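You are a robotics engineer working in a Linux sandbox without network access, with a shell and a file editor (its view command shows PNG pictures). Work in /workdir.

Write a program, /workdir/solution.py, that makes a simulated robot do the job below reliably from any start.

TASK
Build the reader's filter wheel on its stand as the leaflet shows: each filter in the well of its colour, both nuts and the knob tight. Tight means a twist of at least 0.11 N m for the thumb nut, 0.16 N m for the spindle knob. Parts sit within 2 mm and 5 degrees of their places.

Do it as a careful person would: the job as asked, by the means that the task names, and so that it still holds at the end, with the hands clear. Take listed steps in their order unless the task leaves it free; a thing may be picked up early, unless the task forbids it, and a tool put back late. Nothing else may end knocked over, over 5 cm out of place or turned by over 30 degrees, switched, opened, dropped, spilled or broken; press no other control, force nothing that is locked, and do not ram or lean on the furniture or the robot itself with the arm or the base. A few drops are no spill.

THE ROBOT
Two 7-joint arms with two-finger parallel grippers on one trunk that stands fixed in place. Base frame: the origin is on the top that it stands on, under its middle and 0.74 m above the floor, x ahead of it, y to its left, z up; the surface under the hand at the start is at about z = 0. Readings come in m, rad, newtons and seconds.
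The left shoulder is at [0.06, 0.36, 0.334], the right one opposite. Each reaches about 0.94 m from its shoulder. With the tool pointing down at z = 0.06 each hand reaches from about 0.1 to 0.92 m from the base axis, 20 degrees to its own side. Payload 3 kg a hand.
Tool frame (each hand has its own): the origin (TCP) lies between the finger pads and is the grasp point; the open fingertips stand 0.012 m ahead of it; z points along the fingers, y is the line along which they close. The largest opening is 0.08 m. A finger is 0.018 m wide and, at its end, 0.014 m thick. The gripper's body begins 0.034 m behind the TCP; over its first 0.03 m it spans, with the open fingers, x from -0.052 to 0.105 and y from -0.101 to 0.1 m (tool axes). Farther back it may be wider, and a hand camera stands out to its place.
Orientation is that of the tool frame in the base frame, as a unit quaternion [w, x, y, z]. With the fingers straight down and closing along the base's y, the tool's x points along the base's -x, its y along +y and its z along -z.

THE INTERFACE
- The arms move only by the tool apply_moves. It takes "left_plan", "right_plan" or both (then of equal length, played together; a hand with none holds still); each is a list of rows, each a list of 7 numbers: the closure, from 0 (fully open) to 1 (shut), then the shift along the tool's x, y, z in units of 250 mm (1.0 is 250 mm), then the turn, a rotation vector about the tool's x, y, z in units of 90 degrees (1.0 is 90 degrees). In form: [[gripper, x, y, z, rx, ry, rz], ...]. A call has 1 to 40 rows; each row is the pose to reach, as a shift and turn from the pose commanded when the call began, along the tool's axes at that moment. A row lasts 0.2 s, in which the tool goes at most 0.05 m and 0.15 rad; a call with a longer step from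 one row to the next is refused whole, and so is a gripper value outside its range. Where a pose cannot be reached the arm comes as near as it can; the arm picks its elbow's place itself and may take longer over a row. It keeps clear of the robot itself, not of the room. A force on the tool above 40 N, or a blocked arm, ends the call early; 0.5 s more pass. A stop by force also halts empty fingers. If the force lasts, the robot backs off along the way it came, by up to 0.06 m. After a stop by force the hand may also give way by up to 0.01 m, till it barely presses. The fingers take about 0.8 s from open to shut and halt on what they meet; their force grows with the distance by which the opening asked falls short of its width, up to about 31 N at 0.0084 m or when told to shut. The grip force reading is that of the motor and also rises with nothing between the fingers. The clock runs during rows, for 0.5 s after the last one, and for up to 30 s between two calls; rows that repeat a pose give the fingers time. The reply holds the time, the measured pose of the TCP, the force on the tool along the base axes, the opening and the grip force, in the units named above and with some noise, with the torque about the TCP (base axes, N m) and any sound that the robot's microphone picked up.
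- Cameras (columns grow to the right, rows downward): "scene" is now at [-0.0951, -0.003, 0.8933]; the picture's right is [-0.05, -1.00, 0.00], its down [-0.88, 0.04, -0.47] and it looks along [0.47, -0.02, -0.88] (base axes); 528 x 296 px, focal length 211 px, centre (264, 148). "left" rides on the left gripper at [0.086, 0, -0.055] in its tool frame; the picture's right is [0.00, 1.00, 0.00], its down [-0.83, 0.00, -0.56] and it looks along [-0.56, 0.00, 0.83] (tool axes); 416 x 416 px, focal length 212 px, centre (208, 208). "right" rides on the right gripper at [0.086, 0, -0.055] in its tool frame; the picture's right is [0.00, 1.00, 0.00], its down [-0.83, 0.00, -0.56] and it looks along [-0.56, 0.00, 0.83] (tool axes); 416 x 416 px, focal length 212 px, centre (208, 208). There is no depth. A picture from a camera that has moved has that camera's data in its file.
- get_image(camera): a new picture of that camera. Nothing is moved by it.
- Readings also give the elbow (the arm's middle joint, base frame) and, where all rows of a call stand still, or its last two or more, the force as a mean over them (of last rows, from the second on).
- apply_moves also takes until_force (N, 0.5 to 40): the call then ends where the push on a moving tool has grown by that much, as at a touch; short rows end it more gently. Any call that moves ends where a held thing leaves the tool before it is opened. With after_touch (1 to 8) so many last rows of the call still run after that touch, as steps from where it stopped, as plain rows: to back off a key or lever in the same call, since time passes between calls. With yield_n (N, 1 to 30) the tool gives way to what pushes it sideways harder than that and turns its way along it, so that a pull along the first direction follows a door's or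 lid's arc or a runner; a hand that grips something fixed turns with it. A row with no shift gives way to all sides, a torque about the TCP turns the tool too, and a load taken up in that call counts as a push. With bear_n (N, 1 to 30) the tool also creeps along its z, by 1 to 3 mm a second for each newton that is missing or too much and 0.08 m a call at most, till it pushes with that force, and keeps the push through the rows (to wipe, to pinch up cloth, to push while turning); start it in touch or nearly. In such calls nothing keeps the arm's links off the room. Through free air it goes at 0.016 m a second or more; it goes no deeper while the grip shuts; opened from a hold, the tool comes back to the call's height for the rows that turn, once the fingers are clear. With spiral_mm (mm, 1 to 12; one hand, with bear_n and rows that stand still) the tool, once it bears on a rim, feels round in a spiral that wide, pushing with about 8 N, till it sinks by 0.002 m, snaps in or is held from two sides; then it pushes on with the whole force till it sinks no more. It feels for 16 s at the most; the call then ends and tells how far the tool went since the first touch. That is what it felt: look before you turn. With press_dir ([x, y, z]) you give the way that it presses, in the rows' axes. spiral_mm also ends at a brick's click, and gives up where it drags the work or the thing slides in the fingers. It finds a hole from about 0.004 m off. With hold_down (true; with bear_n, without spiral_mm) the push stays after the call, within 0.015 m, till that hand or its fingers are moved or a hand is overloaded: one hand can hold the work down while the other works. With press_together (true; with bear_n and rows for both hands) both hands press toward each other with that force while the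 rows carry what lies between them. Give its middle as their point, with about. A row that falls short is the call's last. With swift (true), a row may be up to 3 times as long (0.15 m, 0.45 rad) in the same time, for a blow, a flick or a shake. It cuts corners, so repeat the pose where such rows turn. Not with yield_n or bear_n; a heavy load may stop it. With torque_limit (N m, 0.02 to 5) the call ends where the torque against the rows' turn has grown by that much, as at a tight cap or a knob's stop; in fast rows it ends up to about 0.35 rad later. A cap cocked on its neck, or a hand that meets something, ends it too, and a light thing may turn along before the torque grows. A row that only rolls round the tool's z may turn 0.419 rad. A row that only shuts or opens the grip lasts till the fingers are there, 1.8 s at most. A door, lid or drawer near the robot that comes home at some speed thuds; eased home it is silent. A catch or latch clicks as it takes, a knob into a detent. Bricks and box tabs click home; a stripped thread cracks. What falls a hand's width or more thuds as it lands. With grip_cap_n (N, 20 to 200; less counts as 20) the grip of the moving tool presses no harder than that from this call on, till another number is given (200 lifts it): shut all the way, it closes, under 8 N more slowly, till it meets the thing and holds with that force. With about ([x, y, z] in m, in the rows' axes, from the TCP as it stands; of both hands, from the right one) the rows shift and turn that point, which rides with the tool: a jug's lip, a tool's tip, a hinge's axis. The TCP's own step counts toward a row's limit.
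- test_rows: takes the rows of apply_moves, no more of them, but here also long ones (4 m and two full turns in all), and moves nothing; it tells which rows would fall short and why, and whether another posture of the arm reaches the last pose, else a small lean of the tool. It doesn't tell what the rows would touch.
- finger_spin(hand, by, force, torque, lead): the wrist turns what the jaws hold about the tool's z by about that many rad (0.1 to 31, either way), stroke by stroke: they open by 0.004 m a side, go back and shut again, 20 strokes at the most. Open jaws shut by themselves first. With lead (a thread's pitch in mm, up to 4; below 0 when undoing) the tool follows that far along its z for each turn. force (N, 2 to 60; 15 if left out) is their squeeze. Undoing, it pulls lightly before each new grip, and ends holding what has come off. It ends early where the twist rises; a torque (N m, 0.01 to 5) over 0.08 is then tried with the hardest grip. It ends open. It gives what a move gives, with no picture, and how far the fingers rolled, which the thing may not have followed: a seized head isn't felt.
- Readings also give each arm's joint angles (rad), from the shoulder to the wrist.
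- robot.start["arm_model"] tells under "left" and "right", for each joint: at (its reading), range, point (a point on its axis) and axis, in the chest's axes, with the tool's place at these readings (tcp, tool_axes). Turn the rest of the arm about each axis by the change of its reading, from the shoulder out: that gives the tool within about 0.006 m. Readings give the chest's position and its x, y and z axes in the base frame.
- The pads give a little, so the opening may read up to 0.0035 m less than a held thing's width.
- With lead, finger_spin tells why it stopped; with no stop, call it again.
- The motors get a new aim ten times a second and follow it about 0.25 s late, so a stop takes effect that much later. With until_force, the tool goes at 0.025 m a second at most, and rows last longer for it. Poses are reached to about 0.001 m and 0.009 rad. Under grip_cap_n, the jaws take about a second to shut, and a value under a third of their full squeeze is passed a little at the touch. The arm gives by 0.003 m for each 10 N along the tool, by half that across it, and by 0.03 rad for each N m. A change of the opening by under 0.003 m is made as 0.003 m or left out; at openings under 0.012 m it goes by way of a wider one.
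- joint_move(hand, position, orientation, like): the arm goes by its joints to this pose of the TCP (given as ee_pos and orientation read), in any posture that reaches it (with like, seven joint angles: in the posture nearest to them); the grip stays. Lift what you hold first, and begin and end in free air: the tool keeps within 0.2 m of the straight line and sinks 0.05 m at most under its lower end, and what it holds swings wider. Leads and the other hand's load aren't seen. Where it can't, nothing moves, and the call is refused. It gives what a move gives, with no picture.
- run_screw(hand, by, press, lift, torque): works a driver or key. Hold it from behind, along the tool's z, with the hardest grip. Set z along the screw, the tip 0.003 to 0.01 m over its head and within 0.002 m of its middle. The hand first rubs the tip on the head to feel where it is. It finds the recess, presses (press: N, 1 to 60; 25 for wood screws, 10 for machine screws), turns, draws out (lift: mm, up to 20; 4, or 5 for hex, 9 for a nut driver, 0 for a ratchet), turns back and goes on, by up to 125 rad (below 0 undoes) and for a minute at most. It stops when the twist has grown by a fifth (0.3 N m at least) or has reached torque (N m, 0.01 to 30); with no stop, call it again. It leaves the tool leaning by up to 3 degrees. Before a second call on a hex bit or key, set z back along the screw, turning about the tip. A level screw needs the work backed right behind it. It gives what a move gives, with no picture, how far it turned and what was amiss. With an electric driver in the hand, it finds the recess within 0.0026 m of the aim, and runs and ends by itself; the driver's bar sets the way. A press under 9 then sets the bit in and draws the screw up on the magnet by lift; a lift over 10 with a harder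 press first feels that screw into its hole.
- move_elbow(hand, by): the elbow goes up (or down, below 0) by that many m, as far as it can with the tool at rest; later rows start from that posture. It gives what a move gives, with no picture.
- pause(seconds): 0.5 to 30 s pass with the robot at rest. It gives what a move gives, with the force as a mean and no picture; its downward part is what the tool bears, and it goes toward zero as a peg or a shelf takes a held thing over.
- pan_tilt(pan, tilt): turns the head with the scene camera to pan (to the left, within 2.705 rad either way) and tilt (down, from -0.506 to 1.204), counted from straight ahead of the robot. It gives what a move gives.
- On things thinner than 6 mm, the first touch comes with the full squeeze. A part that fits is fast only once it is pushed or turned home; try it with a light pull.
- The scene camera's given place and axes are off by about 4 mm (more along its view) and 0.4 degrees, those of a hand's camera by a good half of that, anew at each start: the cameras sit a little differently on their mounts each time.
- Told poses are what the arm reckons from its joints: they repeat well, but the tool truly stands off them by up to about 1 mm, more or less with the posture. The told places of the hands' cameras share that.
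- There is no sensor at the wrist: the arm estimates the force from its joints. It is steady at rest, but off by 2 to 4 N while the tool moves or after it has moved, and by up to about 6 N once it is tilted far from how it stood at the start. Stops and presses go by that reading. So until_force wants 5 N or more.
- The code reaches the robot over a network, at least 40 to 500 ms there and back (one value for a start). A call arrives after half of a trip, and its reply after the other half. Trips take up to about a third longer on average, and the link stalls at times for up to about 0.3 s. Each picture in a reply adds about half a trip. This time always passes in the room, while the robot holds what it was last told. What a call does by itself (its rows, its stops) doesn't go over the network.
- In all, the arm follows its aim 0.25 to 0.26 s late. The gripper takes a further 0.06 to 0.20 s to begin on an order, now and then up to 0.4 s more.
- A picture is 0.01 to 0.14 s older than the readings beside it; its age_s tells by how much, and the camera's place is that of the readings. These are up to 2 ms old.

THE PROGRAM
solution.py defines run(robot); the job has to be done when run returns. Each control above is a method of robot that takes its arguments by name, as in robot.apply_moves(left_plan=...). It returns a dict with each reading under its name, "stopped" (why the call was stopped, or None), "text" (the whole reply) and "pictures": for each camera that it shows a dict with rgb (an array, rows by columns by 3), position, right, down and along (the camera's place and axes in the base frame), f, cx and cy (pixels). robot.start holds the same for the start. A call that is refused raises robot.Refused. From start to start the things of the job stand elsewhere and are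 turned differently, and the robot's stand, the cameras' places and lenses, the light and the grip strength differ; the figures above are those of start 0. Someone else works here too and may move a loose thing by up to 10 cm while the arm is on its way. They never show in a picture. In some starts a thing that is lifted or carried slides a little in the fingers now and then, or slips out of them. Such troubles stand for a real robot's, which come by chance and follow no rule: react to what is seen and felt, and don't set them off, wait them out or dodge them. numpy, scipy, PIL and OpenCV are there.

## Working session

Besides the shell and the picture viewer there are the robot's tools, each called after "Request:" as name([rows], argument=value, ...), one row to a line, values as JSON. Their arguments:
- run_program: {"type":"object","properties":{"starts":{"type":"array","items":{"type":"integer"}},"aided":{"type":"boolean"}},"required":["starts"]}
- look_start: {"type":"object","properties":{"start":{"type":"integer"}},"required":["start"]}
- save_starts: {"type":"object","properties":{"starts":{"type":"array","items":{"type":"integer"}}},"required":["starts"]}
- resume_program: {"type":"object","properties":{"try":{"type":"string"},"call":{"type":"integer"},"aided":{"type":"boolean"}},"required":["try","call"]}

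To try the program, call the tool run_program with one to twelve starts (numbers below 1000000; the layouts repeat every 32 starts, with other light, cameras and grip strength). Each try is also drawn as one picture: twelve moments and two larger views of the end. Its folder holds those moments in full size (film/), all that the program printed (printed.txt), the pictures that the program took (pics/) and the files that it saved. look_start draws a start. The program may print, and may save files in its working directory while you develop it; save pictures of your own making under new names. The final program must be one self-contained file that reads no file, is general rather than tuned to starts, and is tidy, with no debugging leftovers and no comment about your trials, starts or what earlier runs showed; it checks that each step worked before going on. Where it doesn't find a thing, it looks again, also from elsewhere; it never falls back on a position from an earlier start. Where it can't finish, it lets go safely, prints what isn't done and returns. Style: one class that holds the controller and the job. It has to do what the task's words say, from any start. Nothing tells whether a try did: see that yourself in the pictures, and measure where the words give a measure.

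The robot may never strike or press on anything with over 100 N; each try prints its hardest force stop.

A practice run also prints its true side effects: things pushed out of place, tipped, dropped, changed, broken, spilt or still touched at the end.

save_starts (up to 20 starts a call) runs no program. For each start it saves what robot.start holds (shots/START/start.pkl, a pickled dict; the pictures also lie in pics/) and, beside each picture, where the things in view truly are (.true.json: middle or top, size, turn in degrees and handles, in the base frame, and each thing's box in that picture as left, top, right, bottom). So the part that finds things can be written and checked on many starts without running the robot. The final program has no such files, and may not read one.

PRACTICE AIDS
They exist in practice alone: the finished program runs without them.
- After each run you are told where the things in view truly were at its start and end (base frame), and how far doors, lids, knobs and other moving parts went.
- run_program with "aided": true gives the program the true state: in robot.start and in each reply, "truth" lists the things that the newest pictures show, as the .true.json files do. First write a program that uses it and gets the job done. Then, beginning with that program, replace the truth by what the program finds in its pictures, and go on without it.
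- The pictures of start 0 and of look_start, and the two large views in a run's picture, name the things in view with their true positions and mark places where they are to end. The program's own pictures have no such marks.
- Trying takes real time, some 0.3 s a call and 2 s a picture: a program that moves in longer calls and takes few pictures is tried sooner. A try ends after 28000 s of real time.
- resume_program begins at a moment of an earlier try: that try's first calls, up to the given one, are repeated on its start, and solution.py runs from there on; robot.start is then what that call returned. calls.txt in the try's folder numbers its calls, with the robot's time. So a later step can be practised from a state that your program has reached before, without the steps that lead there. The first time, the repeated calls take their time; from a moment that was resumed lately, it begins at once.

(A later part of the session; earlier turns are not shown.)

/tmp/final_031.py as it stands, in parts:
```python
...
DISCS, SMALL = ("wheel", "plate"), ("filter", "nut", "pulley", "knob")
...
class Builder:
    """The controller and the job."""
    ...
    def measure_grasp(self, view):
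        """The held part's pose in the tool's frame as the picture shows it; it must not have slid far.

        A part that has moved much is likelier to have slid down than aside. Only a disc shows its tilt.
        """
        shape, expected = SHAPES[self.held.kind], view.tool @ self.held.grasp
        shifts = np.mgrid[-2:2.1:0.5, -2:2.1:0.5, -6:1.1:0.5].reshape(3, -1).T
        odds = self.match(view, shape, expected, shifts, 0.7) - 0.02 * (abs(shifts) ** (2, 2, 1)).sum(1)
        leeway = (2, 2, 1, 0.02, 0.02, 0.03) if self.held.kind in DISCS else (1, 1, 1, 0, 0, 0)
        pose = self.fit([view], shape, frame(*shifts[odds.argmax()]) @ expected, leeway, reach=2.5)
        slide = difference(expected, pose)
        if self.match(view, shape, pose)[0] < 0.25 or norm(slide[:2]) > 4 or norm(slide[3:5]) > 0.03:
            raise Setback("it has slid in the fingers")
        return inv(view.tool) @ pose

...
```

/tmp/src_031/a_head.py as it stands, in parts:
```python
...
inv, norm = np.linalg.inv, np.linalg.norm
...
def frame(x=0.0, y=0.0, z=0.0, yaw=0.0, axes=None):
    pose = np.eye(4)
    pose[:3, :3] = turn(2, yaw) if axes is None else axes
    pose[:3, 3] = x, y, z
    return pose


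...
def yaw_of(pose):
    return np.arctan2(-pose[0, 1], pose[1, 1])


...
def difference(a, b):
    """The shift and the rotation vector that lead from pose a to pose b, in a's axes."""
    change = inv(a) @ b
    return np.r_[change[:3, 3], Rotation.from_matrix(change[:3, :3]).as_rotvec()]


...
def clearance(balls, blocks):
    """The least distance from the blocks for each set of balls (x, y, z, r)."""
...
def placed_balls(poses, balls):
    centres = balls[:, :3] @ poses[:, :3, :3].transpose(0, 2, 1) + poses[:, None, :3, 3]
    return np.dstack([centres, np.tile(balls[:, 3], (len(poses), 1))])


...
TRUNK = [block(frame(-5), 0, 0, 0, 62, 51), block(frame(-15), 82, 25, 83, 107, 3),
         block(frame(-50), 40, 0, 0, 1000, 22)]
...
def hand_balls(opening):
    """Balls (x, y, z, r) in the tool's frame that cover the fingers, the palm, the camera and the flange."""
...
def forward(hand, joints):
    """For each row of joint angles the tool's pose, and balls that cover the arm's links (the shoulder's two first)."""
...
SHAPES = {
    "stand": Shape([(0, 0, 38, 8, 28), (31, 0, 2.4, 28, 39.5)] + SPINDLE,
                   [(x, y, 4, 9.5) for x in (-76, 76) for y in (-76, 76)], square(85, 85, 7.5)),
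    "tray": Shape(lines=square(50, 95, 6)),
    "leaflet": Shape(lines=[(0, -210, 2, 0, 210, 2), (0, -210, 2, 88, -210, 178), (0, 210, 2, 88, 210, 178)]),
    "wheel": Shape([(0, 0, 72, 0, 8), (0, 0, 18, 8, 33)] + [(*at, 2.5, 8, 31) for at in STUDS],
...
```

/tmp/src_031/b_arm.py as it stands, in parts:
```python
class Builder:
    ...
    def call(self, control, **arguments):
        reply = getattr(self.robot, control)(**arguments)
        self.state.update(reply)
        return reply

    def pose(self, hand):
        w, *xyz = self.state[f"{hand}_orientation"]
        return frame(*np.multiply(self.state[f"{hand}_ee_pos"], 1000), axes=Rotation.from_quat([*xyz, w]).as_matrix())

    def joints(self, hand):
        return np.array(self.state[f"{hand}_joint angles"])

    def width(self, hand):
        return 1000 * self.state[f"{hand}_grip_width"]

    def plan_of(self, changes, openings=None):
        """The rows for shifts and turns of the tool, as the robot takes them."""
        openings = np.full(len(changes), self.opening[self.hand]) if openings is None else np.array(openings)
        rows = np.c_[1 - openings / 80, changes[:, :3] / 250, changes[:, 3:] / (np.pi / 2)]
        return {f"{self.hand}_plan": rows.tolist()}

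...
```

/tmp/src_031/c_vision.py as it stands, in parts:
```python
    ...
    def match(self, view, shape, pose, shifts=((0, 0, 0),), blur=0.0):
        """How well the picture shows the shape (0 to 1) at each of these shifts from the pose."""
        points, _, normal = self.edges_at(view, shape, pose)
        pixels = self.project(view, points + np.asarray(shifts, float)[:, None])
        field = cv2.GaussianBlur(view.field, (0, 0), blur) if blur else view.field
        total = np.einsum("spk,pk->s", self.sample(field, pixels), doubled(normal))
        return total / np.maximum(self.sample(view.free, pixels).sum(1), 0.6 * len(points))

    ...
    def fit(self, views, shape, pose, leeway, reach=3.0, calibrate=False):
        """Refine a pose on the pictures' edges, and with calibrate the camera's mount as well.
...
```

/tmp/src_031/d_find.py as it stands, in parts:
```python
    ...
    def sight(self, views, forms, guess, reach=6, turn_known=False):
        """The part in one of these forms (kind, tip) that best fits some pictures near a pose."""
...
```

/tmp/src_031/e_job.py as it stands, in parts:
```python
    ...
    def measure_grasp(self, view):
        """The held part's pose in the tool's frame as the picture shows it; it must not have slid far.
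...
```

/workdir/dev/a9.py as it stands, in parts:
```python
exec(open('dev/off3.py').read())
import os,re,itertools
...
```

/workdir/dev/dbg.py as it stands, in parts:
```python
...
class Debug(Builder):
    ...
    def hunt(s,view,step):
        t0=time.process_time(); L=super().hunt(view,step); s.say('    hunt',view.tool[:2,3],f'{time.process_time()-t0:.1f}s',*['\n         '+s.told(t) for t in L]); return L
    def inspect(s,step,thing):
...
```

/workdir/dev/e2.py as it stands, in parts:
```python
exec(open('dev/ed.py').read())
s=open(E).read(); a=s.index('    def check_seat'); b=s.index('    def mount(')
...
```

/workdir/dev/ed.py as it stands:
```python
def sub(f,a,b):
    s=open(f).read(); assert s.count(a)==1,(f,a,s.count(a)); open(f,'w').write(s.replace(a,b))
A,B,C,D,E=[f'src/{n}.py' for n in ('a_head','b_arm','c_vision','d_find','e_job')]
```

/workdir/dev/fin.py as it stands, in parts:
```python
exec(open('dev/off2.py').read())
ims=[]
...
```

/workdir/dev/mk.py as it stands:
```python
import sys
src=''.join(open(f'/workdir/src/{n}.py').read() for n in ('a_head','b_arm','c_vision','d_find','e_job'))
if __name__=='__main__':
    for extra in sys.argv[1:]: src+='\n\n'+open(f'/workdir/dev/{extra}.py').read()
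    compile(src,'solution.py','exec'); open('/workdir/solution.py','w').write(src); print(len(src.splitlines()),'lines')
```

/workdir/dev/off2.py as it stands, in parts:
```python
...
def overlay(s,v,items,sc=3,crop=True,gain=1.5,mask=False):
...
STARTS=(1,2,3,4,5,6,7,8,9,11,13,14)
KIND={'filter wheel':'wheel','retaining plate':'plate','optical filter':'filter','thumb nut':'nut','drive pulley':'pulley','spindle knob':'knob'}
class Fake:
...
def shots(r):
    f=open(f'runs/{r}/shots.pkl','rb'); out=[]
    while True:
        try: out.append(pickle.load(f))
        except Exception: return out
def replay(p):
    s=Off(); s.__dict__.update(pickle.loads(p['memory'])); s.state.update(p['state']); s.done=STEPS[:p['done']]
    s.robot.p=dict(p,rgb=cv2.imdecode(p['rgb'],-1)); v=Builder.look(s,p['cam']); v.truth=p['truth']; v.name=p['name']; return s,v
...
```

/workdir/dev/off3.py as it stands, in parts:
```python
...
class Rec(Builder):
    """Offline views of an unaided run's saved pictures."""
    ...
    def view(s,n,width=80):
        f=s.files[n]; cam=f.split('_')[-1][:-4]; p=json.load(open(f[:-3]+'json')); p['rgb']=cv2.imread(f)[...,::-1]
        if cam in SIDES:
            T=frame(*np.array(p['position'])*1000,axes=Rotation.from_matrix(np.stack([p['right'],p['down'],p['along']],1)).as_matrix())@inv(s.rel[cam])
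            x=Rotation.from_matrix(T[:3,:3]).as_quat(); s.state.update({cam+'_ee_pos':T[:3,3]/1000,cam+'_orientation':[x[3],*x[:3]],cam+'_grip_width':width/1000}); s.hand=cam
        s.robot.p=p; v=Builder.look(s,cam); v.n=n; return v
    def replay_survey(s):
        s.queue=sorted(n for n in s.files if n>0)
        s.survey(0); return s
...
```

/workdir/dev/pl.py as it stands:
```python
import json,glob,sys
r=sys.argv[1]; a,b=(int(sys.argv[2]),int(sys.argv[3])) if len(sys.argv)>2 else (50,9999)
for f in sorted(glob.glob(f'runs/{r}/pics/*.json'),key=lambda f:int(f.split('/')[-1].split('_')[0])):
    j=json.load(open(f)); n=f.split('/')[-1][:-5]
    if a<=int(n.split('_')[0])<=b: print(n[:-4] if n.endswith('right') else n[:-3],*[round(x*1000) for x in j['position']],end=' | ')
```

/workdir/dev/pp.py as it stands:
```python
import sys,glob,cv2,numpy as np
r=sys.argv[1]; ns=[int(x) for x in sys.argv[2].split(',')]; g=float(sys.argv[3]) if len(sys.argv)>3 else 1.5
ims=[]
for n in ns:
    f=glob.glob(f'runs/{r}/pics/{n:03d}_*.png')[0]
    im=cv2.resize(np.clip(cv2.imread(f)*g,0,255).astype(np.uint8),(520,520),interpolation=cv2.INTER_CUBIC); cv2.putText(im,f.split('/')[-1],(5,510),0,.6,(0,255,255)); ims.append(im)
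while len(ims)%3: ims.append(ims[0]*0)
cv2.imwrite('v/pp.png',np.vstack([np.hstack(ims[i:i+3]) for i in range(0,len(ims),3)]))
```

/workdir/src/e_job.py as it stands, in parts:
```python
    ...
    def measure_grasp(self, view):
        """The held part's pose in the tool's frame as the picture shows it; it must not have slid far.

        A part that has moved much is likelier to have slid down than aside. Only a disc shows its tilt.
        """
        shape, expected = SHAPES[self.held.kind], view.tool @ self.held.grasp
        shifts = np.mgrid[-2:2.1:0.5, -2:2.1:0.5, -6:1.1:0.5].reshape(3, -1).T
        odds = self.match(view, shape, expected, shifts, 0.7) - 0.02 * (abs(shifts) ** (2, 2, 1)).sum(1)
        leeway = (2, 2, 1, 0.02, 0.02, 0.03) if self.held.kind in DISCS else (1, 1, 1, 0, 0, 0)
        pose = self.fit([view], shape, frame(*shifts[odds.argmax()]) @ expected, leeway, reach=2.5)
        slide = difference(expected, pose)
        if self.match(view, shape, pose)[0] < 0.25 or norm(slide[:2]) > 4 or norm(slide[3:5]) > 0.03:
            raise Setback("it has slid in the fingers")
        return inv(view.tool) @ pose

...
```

View /workdir/v/pp.png

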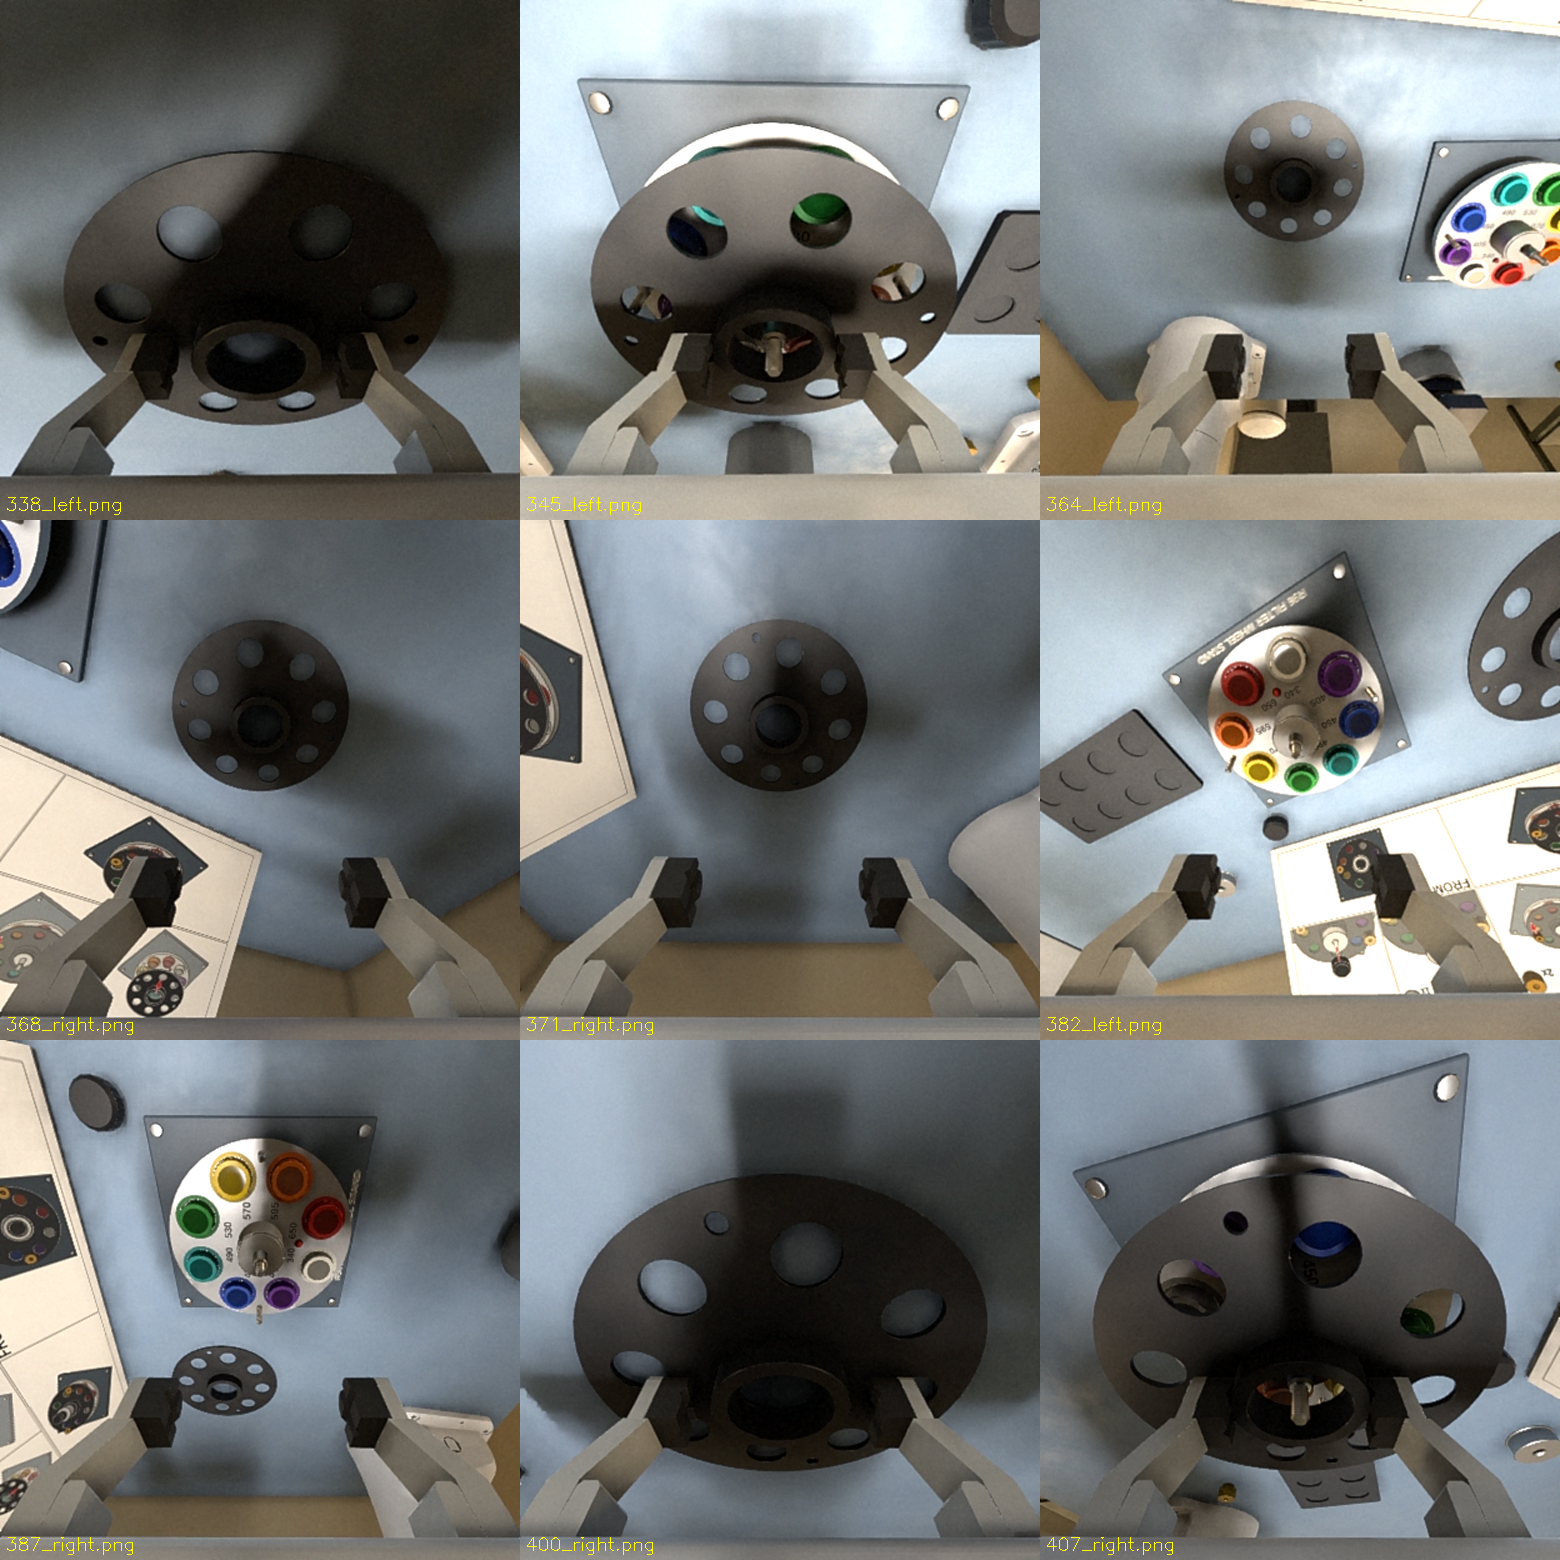

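Request:
save_starts(starts=[56,68,72,73])

```text
shots/56: start.pkl, pics/000_scene.true.json, pics/000_right.true.json, pics/000_left.true.json
shots/68: start.pkl, pics/000_scene.true.json, pics/000_right.true.json, pics/000_left.true.json
shots/72: start.pkl, pics/000_scene.true.json, pics/000_right.true.json, pics/000_left.true.json
shots/73: start.pkl, pics/000_scene.true.json, pics/000_right.true.json, pics/000_left.true.json
```

```bash
cd /workdir && cat > /tmp/t56.py <<'E'
exec(open('dev/off3.py').read())
s=Rec('032_start56').replay_survey()
pl=[t for t in s.loose if t.kind=='plate'][0]; print(pl.pose[:3,3],np.degrees(yaw_of(pl.pose)))
th=pl
for n in (334,336,338):
    v=s.view(n,62); th=s.sight([v],[('plate',0)],th.pose,turn_known=n>334); print(n,th.pose[:3,3],np.degrees(yaw_of(th.pose)),th.score)
grasp=inv(v.tool)@th.pose; grasp[1,3]=0
s.held=SimpleNamespace(kind='plate',grasp=grasp)
v=s.view(345,47); exp=v.tool@grasp; shape=SHAPES['plate']
print('expected',s.match(v,shape,exp))
g=s.measure_grasp(v); print('measured',difference(grasp,g)*[1,1,1,57.3,57.3,57.3],s.match(v,shape,v.tool@g))
best=None
for yaw in np.radians(np.arange(-20,21,2)):
    p=s.fit([v],shape,exp@frame(yaw=yaw),(3,3,3,.1,.1,.03),reach=5); m=s.match(v,shape,p)[0]
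    print(round(np.degrees(yaw)),difference(exp,p)*[1,1,1,57.3,57.3,57.3],round(float(m),2))
    if best is None or m>best[0]: best=(m,p)
print('tool-frame change',difference(np.eye(4),inv(v.tool)@best[1]@inv(grasp))*[1,1,1,57.3,57.3,57.3])
from PIL import Image
Image.fromarray(np.hstack([overlay(s,v,[(shape,p)],crop=False,sc=2,gain=2) for p in (v.tool@g,best[1])])).save('v/pp.png')
E
python3 /tmp/t56.py
```

```text
[389.99 414.65  -0.  ] -47.96785370230759
334 [389.92 414.25   0.  ] -48.01103747350238 0.8151951233016296
336 [390.05 414.54   0.  ] -47.82627825843107 0.6706601960729461
338 [389.96 414.27   0.  ] -47.75891615683514 0.5805324928561211
expected [0.09]
measured [-0.09  0.   -4.89 -0.02 -0.13  0.05] [0.35]
-20 [ -0.4   -0.05   0.59   0.45  -0.95 -18.96] 0.17
-18 [ -0.49   0.3    0.79   0.26  -0.45 -17.93] 0.14
-16 [ -0.37  -0.01   0.55  -0.02  -0.89 -15.72] 0.13
-14 [ -0.34   0.15   0.04   0.92  -0.56 -13.36] 0.14
-12 [ -0.57   0.12   0.63  -0.1   -0.08 -12.27] 0.14
-10 [-0.58  0.37  0.86  0.21  0.02 -9.68] 0.09
-8 [-0.57  0.05  1.2   0.   -0.96 -7.72] 0.15
-6 [-0.49  0.03  1.04 -0.31 -0.9  -6.42] 0.13
-4 [-0.61 -0.2   0.76 -0.14  0.42 -3.86] 0.1
-2 [-0.43  0.4   1.21  0.12 -0.95 -2.26] 0.14
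0 [-0.41 -0.3   0.64  0.02 -0.83 -0.31] 0.14
2 [-0.23 -0.03  0.58  2.03 -0.64  2.63] 0.17
4 [-0.54 -0.12  0.33  1.36 -1.59  4.34] 0.22
6 [-0.44 -0.13 -0.09 -0.6  -0.56  6.34] 0.21
8 [-0.42 -0.36  0.29 -2.86 -0.44  6.6 ] 0.29
10 [-0.28 -0.37  0.43 -2.44  0.21  9.01] 0.23
12 [-0.49  0.01  0.7  -0.75  0.04 11.87] 0.14
14 [-0.62 -0.12  0.34 -0.73  0.52 12.85] 0.13
16 [-0.66 -0.16  0.3  -0.98  1.   15.6 ] 0.12
18 [-0.66  0.07  0.35 -0.84  0.82 17.46] 0.1
20 [-0.53 -0.07  0.97  0.45 -0.64 19.85] 0.13
tool-frame change [ 0.61  0.54 -0.27  2.88 -0.46 -6.59]
```

View /workdir/v/pp.png

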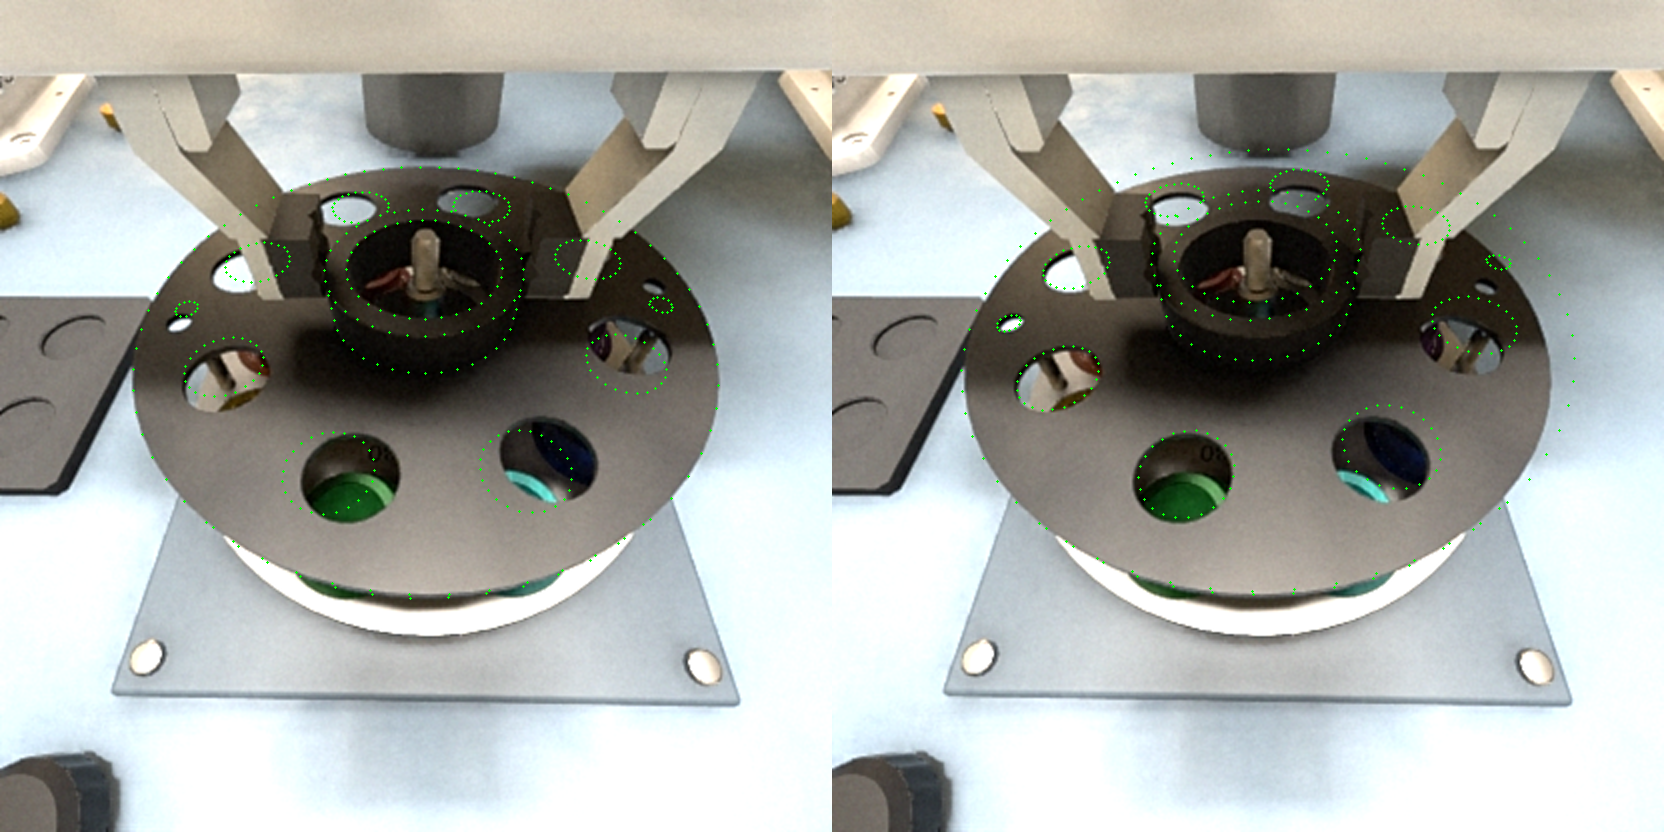

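```bash
cd /workdir && python3 - <<'E'
exec(open('dev/ed.py').read())
sub(E,'''        A part that has moved much is likelier to have slid down than aside. Only a disc shows its tilt.
        """
        shape, expected = SHAPES[self.held.kind], view.tool @ self.held.grasp
        shifts = np.mgrid[-2:2.1:0.5, -2:2.1:0.5, -6:1.1:0.5].reshape(3, -1).T
        odds = self.match(view, shape, expected, shifts, 0.7) - 0.02 * (abs(shifts) ** (2, 2, 1)).sum(1)
        leeway = (2, 2, 1, 0.02, 0.02, 0.03) if self.held.kind in DISCS else (1, 1, 1, 0, 0, 0)
        pose = self.fit([view], shape, frame(*shifts[odds.argmax()]) @ expected, leeway, reach=2.5)
''','''        A part that has moved much is likelier to have slid down than aside. Only a disc shows its turn and tilt.
        """
        shape, expected, disc = SHAPES[self.held.kind], view.tool @ self.held.grasp, self.held.kind in DISCS
        shifts = np.mgrid[-2:2.1:0.5, -2:2.1:0.5, -6:1.1:0.5].reshape(3, -1).T
        turned = [expected @ frame(yaw=yaw) for yaw in (np.arange(-15, 16) * 0.02 if disc else [0])]
        odds = np.array([self.match(view, shape, pose, shifts, 0.7) for pose in turned])
        k, s = np.unravel_index((odds - 0.02 * (abs(shifts) ** (2, 2, 1)).sum(1)).argmax(), odds.shape)
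        leeway = (2, 2, 1, 0.02, 0.02, 0.03) if disc else (1, 1, 1, 0, 0, 0)
        pose = self.fit([view], shape, frame(*shifts[s]) @ turned[k], leeway, reach=2.5)
''')
E
python3 /tmp/t56.py | sed -n 5,6p
cat > /tmp/tg.py <<'E'
exec(open('dev/off2.py').read())
import os
old={}; exec(open('/tmp/final_031.py').read(),old)
for d in sorted(glob.glob('runs/02[5-9]*')+glob.glob('runs/030*')+glob.glob('runs/02[0-3]*')):
    r=os.path.basename(d)
    if not os.path.exists(d+'/shots.pkl'): continue
    out=[]
    for p in shots(r):
        if p['name']=='mount' and p['tag'] in('wheel','retaining plate'):
            try: s,v=replay(p)
            except Exception as e: continue
            res=[]
            for f in (old['Builder'].measure_grasp,Builder.measure_grasp):
                t0=time.process_time()
                try: g=f(s,v); res.append((difference(s.held.grasp,g)*[1,1,1,57.3,57.3,57.3],s.match(v,SHAPES[s.held.kind],v.tool@g)[0]))
                except Exception as e: res.append((np.full(6,99.),0))
            dd=abs(res[0][0]-res[1][0]).max()
            if dd>0.15 or abs(res[1][0][[2,5]]).max()>1.5: print(r,p['tag'],res[0][0],round(res[0][1],2),res[1][0],round(res[1][1],2),f'{time.process_time()-t0:.1f}s')
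            out.append(round(float(res[1][1]),2))
    print(r[:3],out,end=' ')
E
python3 /tmp/tg.py
```

```text
expected [0.09]
measured [-0.16 -0.01 -4.76  0.08  0.05  5.78] [0.75]
020 [] 020 [] 020 [] 020 [] 021 [] 022 [] 022 [] 022 [] 022 [] 023 [0.82, 0.69] 023 [0.82, 0.73] 023_start38 wheel [ 0.35 -0.37 -3.09 -0.12 -0.37  0.18] 0.55 [ 0.36 -0.26 -2.94  0.23 -0.23 -3.15] 0.84 2.1s
023 [0.84, 0.83, 0.67] 023 [0.84, 0.65] 025 [] 025 [0.69, 0.63] 025_start15 wheel [ 0.4  -0.32 -5.24 -0.22  0.26 -0.41] 0.81 [ 0.4  -0.32 -5.24 -0.22  0.26 -0.41] 0.81 2.3s
025 [0.81, 0.63] 025 [0.84, 0.63] 026 [0.72, 0.66] 026 [0.76, 0.71] 026 [0.82, 0.75] 026_start19 wheel [-0.25 -0.05  0.13  0.08 -0.14 -1.5 ] 0.79 [-0.63 -0.03  0.25 -0.02 -0.43 -2.05] 0.81 2.2s
026 [0.81, 0.64] 026 [0.82, 0.72] 026 [0.85, 0.72] 026 [0.73, 0.73] 026 [0.83, 0.63] 029 [0.75, 0.63] 029 [0.86, 0.59] 029_start25 retaining plate [-0.95 -0.33 -4.76 -0.21  0.06 -0.02] 0.71 [-0.95 -0.33 -4.76 -0.21  0.06 -0.02] 0.71 2.1s
029 [0.85, 0.71] 029 [0.78, 0.72] 029 [0.75, 0.66] 029 [0.82, 0.7] 029 [0.79, 0.63] 029 [0.85, 0.69] 029 [0.75, 0.63] 029_start40 wheel [-0.12 -0.09 -2.92  0.01 -0.46 -0.6 ] 0.51 [-0.01 -0.1  -2.92  0.01 -0.54  2.58] 0.85 2.4s
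029 [0.85, 0.68] 029 [0.83, 0.66] 029 [0.87, 0.74] 030 [0.78, 0.69] 030 [0.82, 0.69] 
```

```bash
cd /workdir && python3 dev/pl.py 032_start72 425 520; echo; echo; python3 dev/pl.py 032_start73 105 150; echo; python3 - <<'E'
for r in ('032_start68','032_start72'):
    L=[l.split() for l in open(f'runs/{r}/calls.txt')]
    t=[0]+[float(l[1]) for l in L]
    import collections; c=collections.defaultdict(list)
    for k,l in enumerate(L): c[l[3]].append(t[k+1]-t[k])
    print(r,{k:(len(v),round(sum(v)/len(v),2)) for k,v in c.items()})
E
```

```text
425_l 498 -246 184 | 427_l 500 -246 92 | 429_l 500 -245 69 | 435_l 419 45 162 | 440_l 418 46 184 | 443_l 216 52 185 | 445_l 218 51 94 | 448_l 218 51 90 | 452_l 216 51 184 | 454_l 217 53 96 | 456_l 216 51 71 | 462_l 407 88 165 | 489_l 383 113 184 | 

116_r 428 -534 185 | 119_r 427 -534 98 | 121_r 428 -535 75 | 128_r 402 -74 122 | 133_r 403 -75 184 | 136_r 428 -480 185 | 139_r 428 -478 98 | 142_r 428 -478 275 | 150_r 472 -465 166 | 
032_start68 {'apply_moves': (211, 2.47), 'joint_move': (91, 4.02), 'pan_tilt': (1, 1.4), 'get_image': (118, 0.37), 'test_rows': (36, 0.38), 'finger_spin': (6, 15.33)}
032_start72 {'joint_move': (67, 3.1), 'pan_tilt': (1, 1.2), 'get_image': (102, 0.13), 'test_rows': (37, 0.13), 'apply_moves': (214, 2.17), 'finger_spin': (6, 13.28)}
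```

```bash
cd /workdir && python3 dev/pp.py 032_start72 443,445,448,452,454,456 1.8 && cp v/pp.png v/pp1.png && python3 dev/pp.py 032_start73 116,119,121,136,139,142 1.8 && python3 -c "
import cv2,numpy as np
a=np.vstack([cv2.imread('v/pp1.png'),cv2.imread('v/pp.png')]); cv2.imwrite('v/pp.png',cv2.resize(a,None,fx=.8,fy=.8,interpolation=cv2.INTER_AREA))"; python3 dev/pl.py 032_start73 40 200
```

```text
041_l 388 -55 194 | 043_l 398 -87 214 | 046_l 506 361 275 | 049_l 335 361 274 | 054_r 252 181 184 | 057_r 254 182 108 | 059_r 253 181 85 | 068_r 403 -11 179 | 074_r 404 -12 184 | 078_r 398 -13 184 | 080_r 398 -13 98 | 082_r 396 -13 73 | 089_r 309 -88 119 | 095_r 308 -86 184 | 099_r 247 -519 219 | 101_r 207 -495 130 | 103_r 196 -489 106 | 116_r 428 -534 185 | 119_r 427 -534 98 | 121_r 428 -535 75 | 128_r 402 -74 122 | 133_r 403 -75 184 | 136_r 428 -480 185 | 139_r 428 -478 98 | 142_r 428 -478 275 | 150_r 472 -465 166 | 152_r 457 -457 78 | 154_r 453 -454 54 | 166_r 480 -392 185 | 169_r 481 -391 97 | 171_r 480 -392 74 | 177_r 258 -74 120 | 183_r 258 -74 184 | 186_r 116 -7 185 | 188_r 115 -7 97 | 190_r 114 -6 75 | 197_r 196 -47 120 | 
```

View /workdir/v/pp.png

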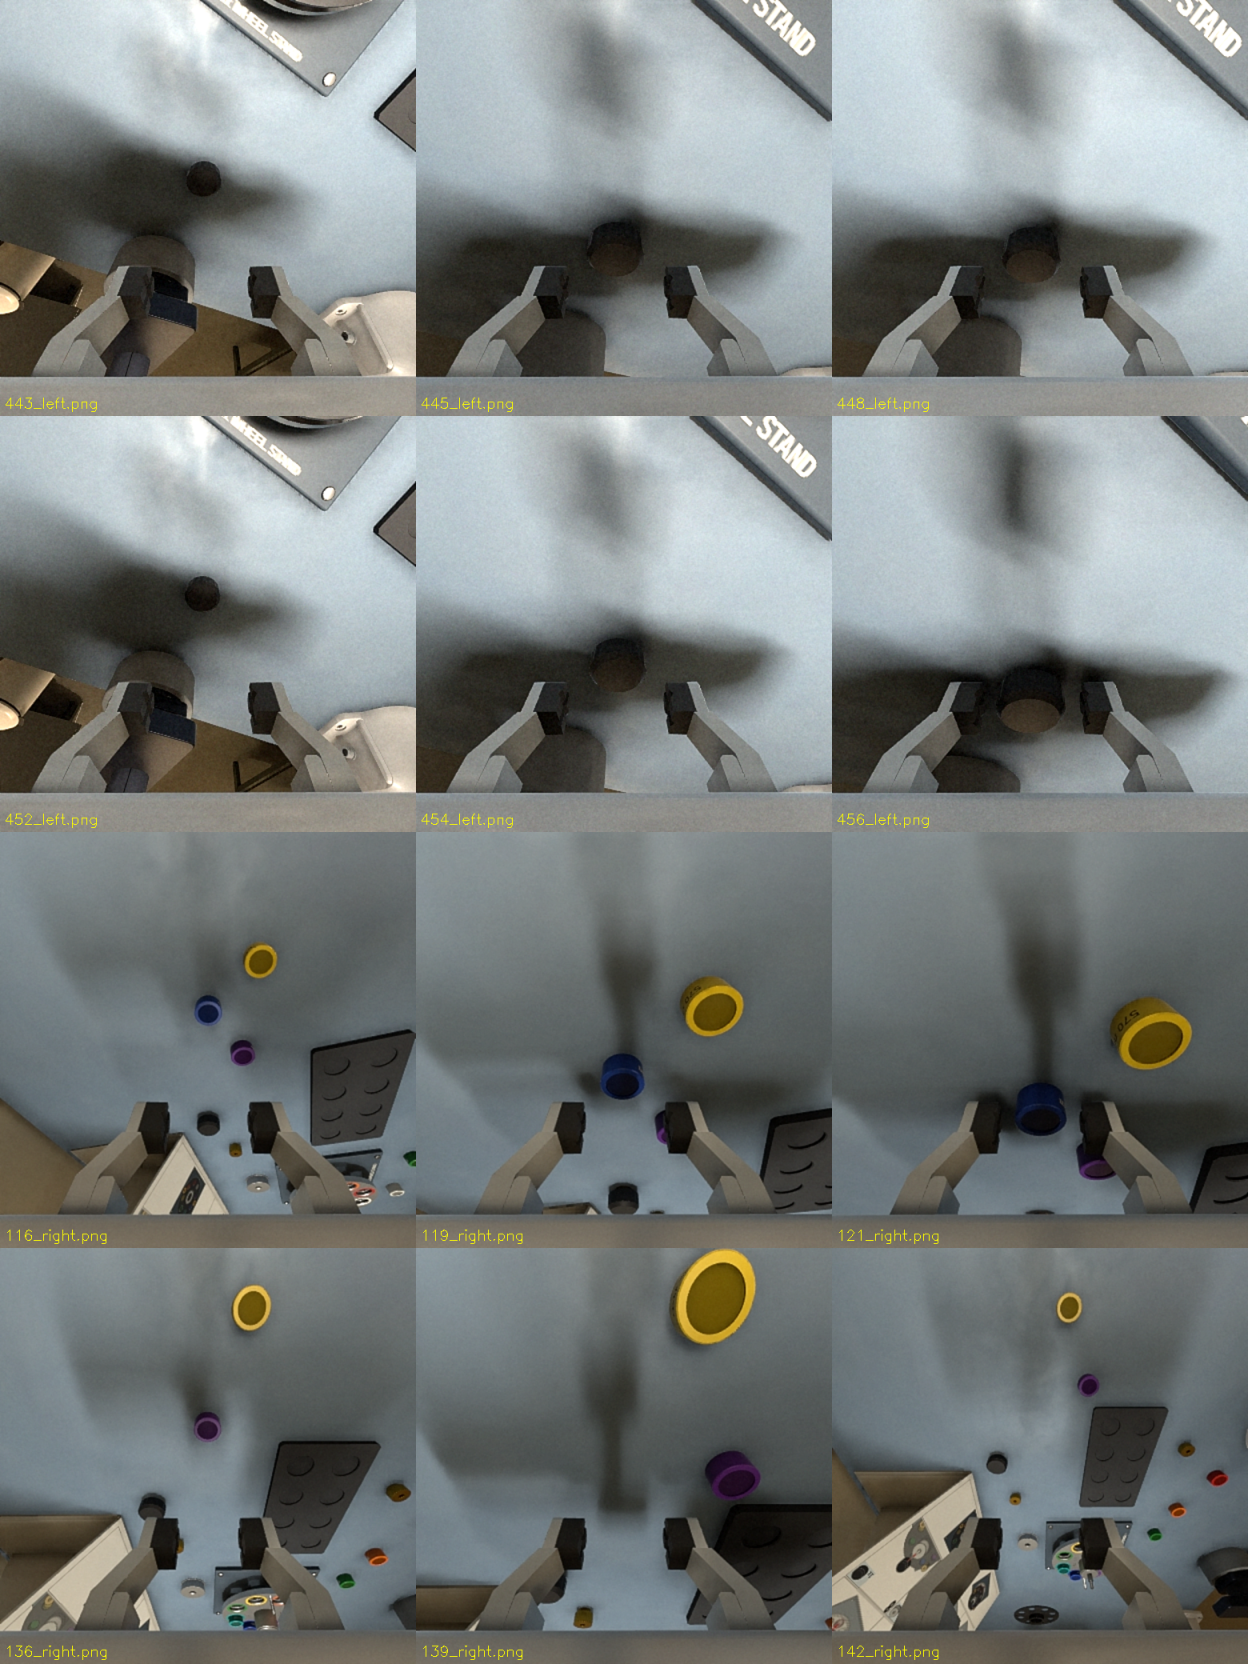

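```bash
cd /workdir && sed -n 375,400p runs/032_start72/calls.txt | tr '\n' ';'; python3 - <<'E'
import glob
F=sorted(int(f.split('/')[-1].split('_')[0]) for f in glob.glob('/workdir/runs/032_start72/pics/*.png') if not f.split('/')[-1].startswith('000'))
C=[int(l.split()[0]) for l in open('/workdir/runs/032_start72/calls.txt') if 'get_image' in l]
print(len(F),len(C),list(zip(F,C))[-12:])
E
```

```text
375 637.5 s apply_moves;376 637.6 s get_image;377 638.7 s apply_moves;378 641.7 s apply_moves;379 643.4 s apply_moves;380 644.4 s apply_moves;381 644.5 s get_image;382 648.0 s joint_move;383 648.1 s test_rows;384 648.2 s get_image;385 650.9 s apply_moves;386 651.1 s get_image;387 652.3 s apply_moves;388 652.4 s get_image;389 654.0 s apply_moves;390 655.6 s joint_move;391 655.7 s test_rows;392 655.9 s get_image;393 658.3 s apply_moves;394 658.6 s get_image;395 660.4 s apply_moves;396 660.5 s get_image;397 662.0 s apply_moves;398 663.5 s apply_moves;399 665.7 s joint_move;400 665.9 s test_rows;102 102 [(427, 368), (429, 370), (435, 376), (440, 381), (443, 384), (445, 386), (448, 388), (452, 392), (454, 394), (456, 396), (462, 402), (489, 426)]
```

```bash
cd /workdir && cat > dev/p19.py <<'E'
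def run(robot):
    s=Builder(robot); s.hand='left'; s.opening['left']=s.width('left')
    np.set_printoptions(precision=2,suppress=True)
    print(s.pose('left')[:3,3],s.joints('left'),s.state['left_force'],s.state['left_elbow'])
    tool=s.pose('left'); tool[2,3]=17
    whole=difference(s.pose('left'),tool); count=int(norm(whole[:3])/5)+1
    r=s.call('apply_moves',**s.plan_of(np.outer(np.arange(1,count+1)/count,whole)),until_force=15); print(r['text'][:900])
    s.call('pan_tilt',pan=0.6,tilt=1.2); s.call('get_image',camera='scene')
    tools,links=forward('left',s.joints('left')); print(links[0].round(),[round(float(clearance(b[None],TRUNK))) for b in links[0]])
    print(clearance(placed_balls(tools,hand_balls(46))[0],TRUNK))
E
python3 dev/mk.py p19
```

```text
1427 lines
```

Request:
resume_program(try="032_start72", call=386)

```text
start 72: the program ran to its end; ended at 657 s after 3 calls; force stops 0; side effects: none; picture: runs/034_start72/film.png
truly, at the start (base frame, m): filter wheel middle [0.227, 0.296, 0.017], turned -136.0 degrees; optical filter middle [0.403, 0.186, 0.007], turned 170.0 degrees; optical filter middle [0.407, -0.109, 0.007], turned 48.0 degrees; optical filter middle [0.587, -0.222, 0.007], turned 119.0 degrees; optical filter middle [0.482, 0.087, 0.007], turned 123.0 degrees; optical filter middle [0.194, 0.051, 0.007], turned 74.0 degrees; optical filter middle [0.246, -0.346, 0.007], turned -88.0 degrees; optical filter middle [0.401, -0.301, 0.007], turned -5.0 degrees; retaining plate middle [0.58, 0.398, 0.008], turned 70.0 degrees; drive pulley middle [0.437, -0.185, 0.007], turned -41.0 degrees; thumb nut middle [0.473, -0.028, 0.007], turned -132.0 degrees; spindle knob middle [0.14, 0.009, 0.01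], turned -137.0 degrees; leaflet middle [0.634, 0.045, 0.133], turned -90.0 degrees; filter holder middle [0.305, -0.18, 0.004], turned -90.0 degrees
truly, at the end (base frame, m): retaining plate middle [0.33, 0.045, 0.053], turned 89.0 degrees; drive pulley middle [0.33, 0.045, 0.069], turned 4.0 degrees; spindle knob middle [0.14, 0.009, 0.01], turned -137.0 degrees; filter holder middle [0.305, -0.18, 0.004], turned -90.0 degrees
[141.8   9.1  40.3] [ 1.66  0.25 -0.2   2.79  0.47  0.12 -1.62] [-0.7, -0.3, 1.9] [0.0628, 0.2031, 0.6201]
t: 655.0
left_ee_pos: [0.1415, 0.0086, 0.0175]
left_orientation: [0.001, 0.966, 0.26, -0.001]
left_force: [-1.6, 1.0, 0.1]
left_wrist_torque: [0.07, -0.24, 0.05]
left_grip_width: 0.0477
left_gripper_force: 0.0
left_joint angles: [1.491, 0.337, -0.045, 2.77, 0.433, 0.037, -1.599]
left_elbow: [0.078, 0.1789, 0.6051]
right_ee_pos: [0.4399, -0.3703, 0.3703]
right_orientation: [0.002, 0.001, 1.0, 0.001]
right_force: [0.3, -0.8, -1.6]
right_wrist_torque: [0.31, -0.05, -0.03]
right_grip_width: 0.0291
right_gripper_force: 0.0
right_joint angles: [-0.024, -0.552, -0.003, 2.512, 0.0, 1.176, -0.024]
right_elbow: [-0.0351, -0.3581, 0.6461]
left joints allow a turn about the tool's z of: [3.142, 0.0]
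chest position: [0.0001, 0.0001, 0.3338]
chest axes: [[1.0, 0.0, 0.0], [0.0, 1.0, 0.0], [0.0, 0.0, 1.0]]
head pan, tilt: [0.0, 1.121]
[[130. 366. 334.  62.]
 [-10. 354. 334.  62.]
 [ 66. 282. 557.  60.]
 [ 96.  84. 224.  55.]
 [128. 185. 606.  60.]
 [ 29. 172. 604.  60.]
 [ 94.  88. 334.  58.]
 [ 92.  91. 424.  58.]
 [ 90.  94. 514.  58.]
 [157. 122. 224.  48.]
 [155. 125. 304.  48.]
 [ 35.  46. 224.  48.]
 [ 33.  49. 304.  48.]] [-51, -51, 98, 58, 149, 95, 56, 57, 57, 127, 137, -6, -5]
21.041393543712033
```

```bash
cd /workdir && ls runs/034_start72/pics | tail -4; python3 -c "
import cv2,glob,numpy as np
f=sorted(glob.glob('runs/034_start72/pics/*scene.png'))[-1]; print(f)
cv2.imwrite('v/pp.png',cv2.resize(np.clip(cv2.imread(f)*1.8,0,255).astype(np.uint8),None,fx=2.4,fy=2.4,interpolation=cv2.INTER_CUBIC))"
```

```text
430_left.json
430_left.png
433_scene.json
433_scene.png
runs/034_start72/pics/433_scene.png
```

View /workdir/v/pp.png

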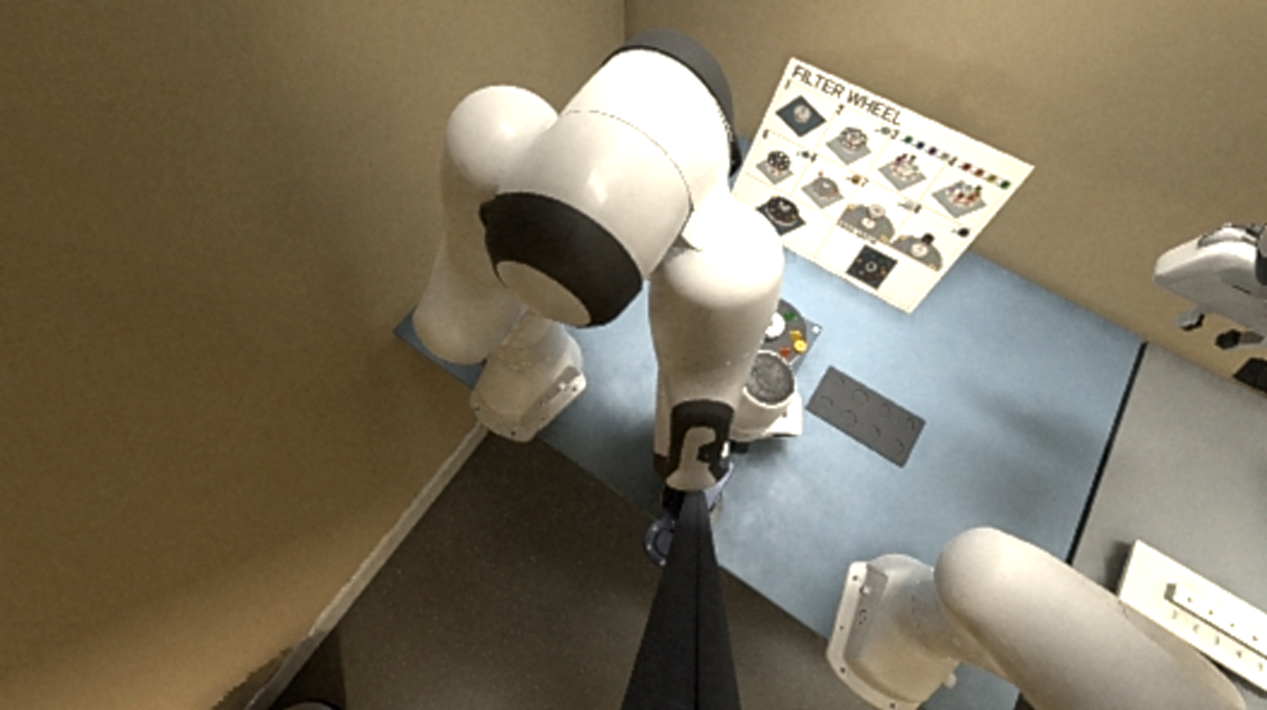

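```bash
cd /workdir && awk 'length>120' src/*.py; python3 dev/mk.py && tail -3 solution.py; md5sum solution.py; cp solution.py /tmp/final_035.py; rm -rf /tmp/src_035; cp -r src /tmp/src_035
```

```text
1415 lines

def run(robot):
    Builder(robot).build()
0ca198181d089805038b34399a84aa94  solution.py
```

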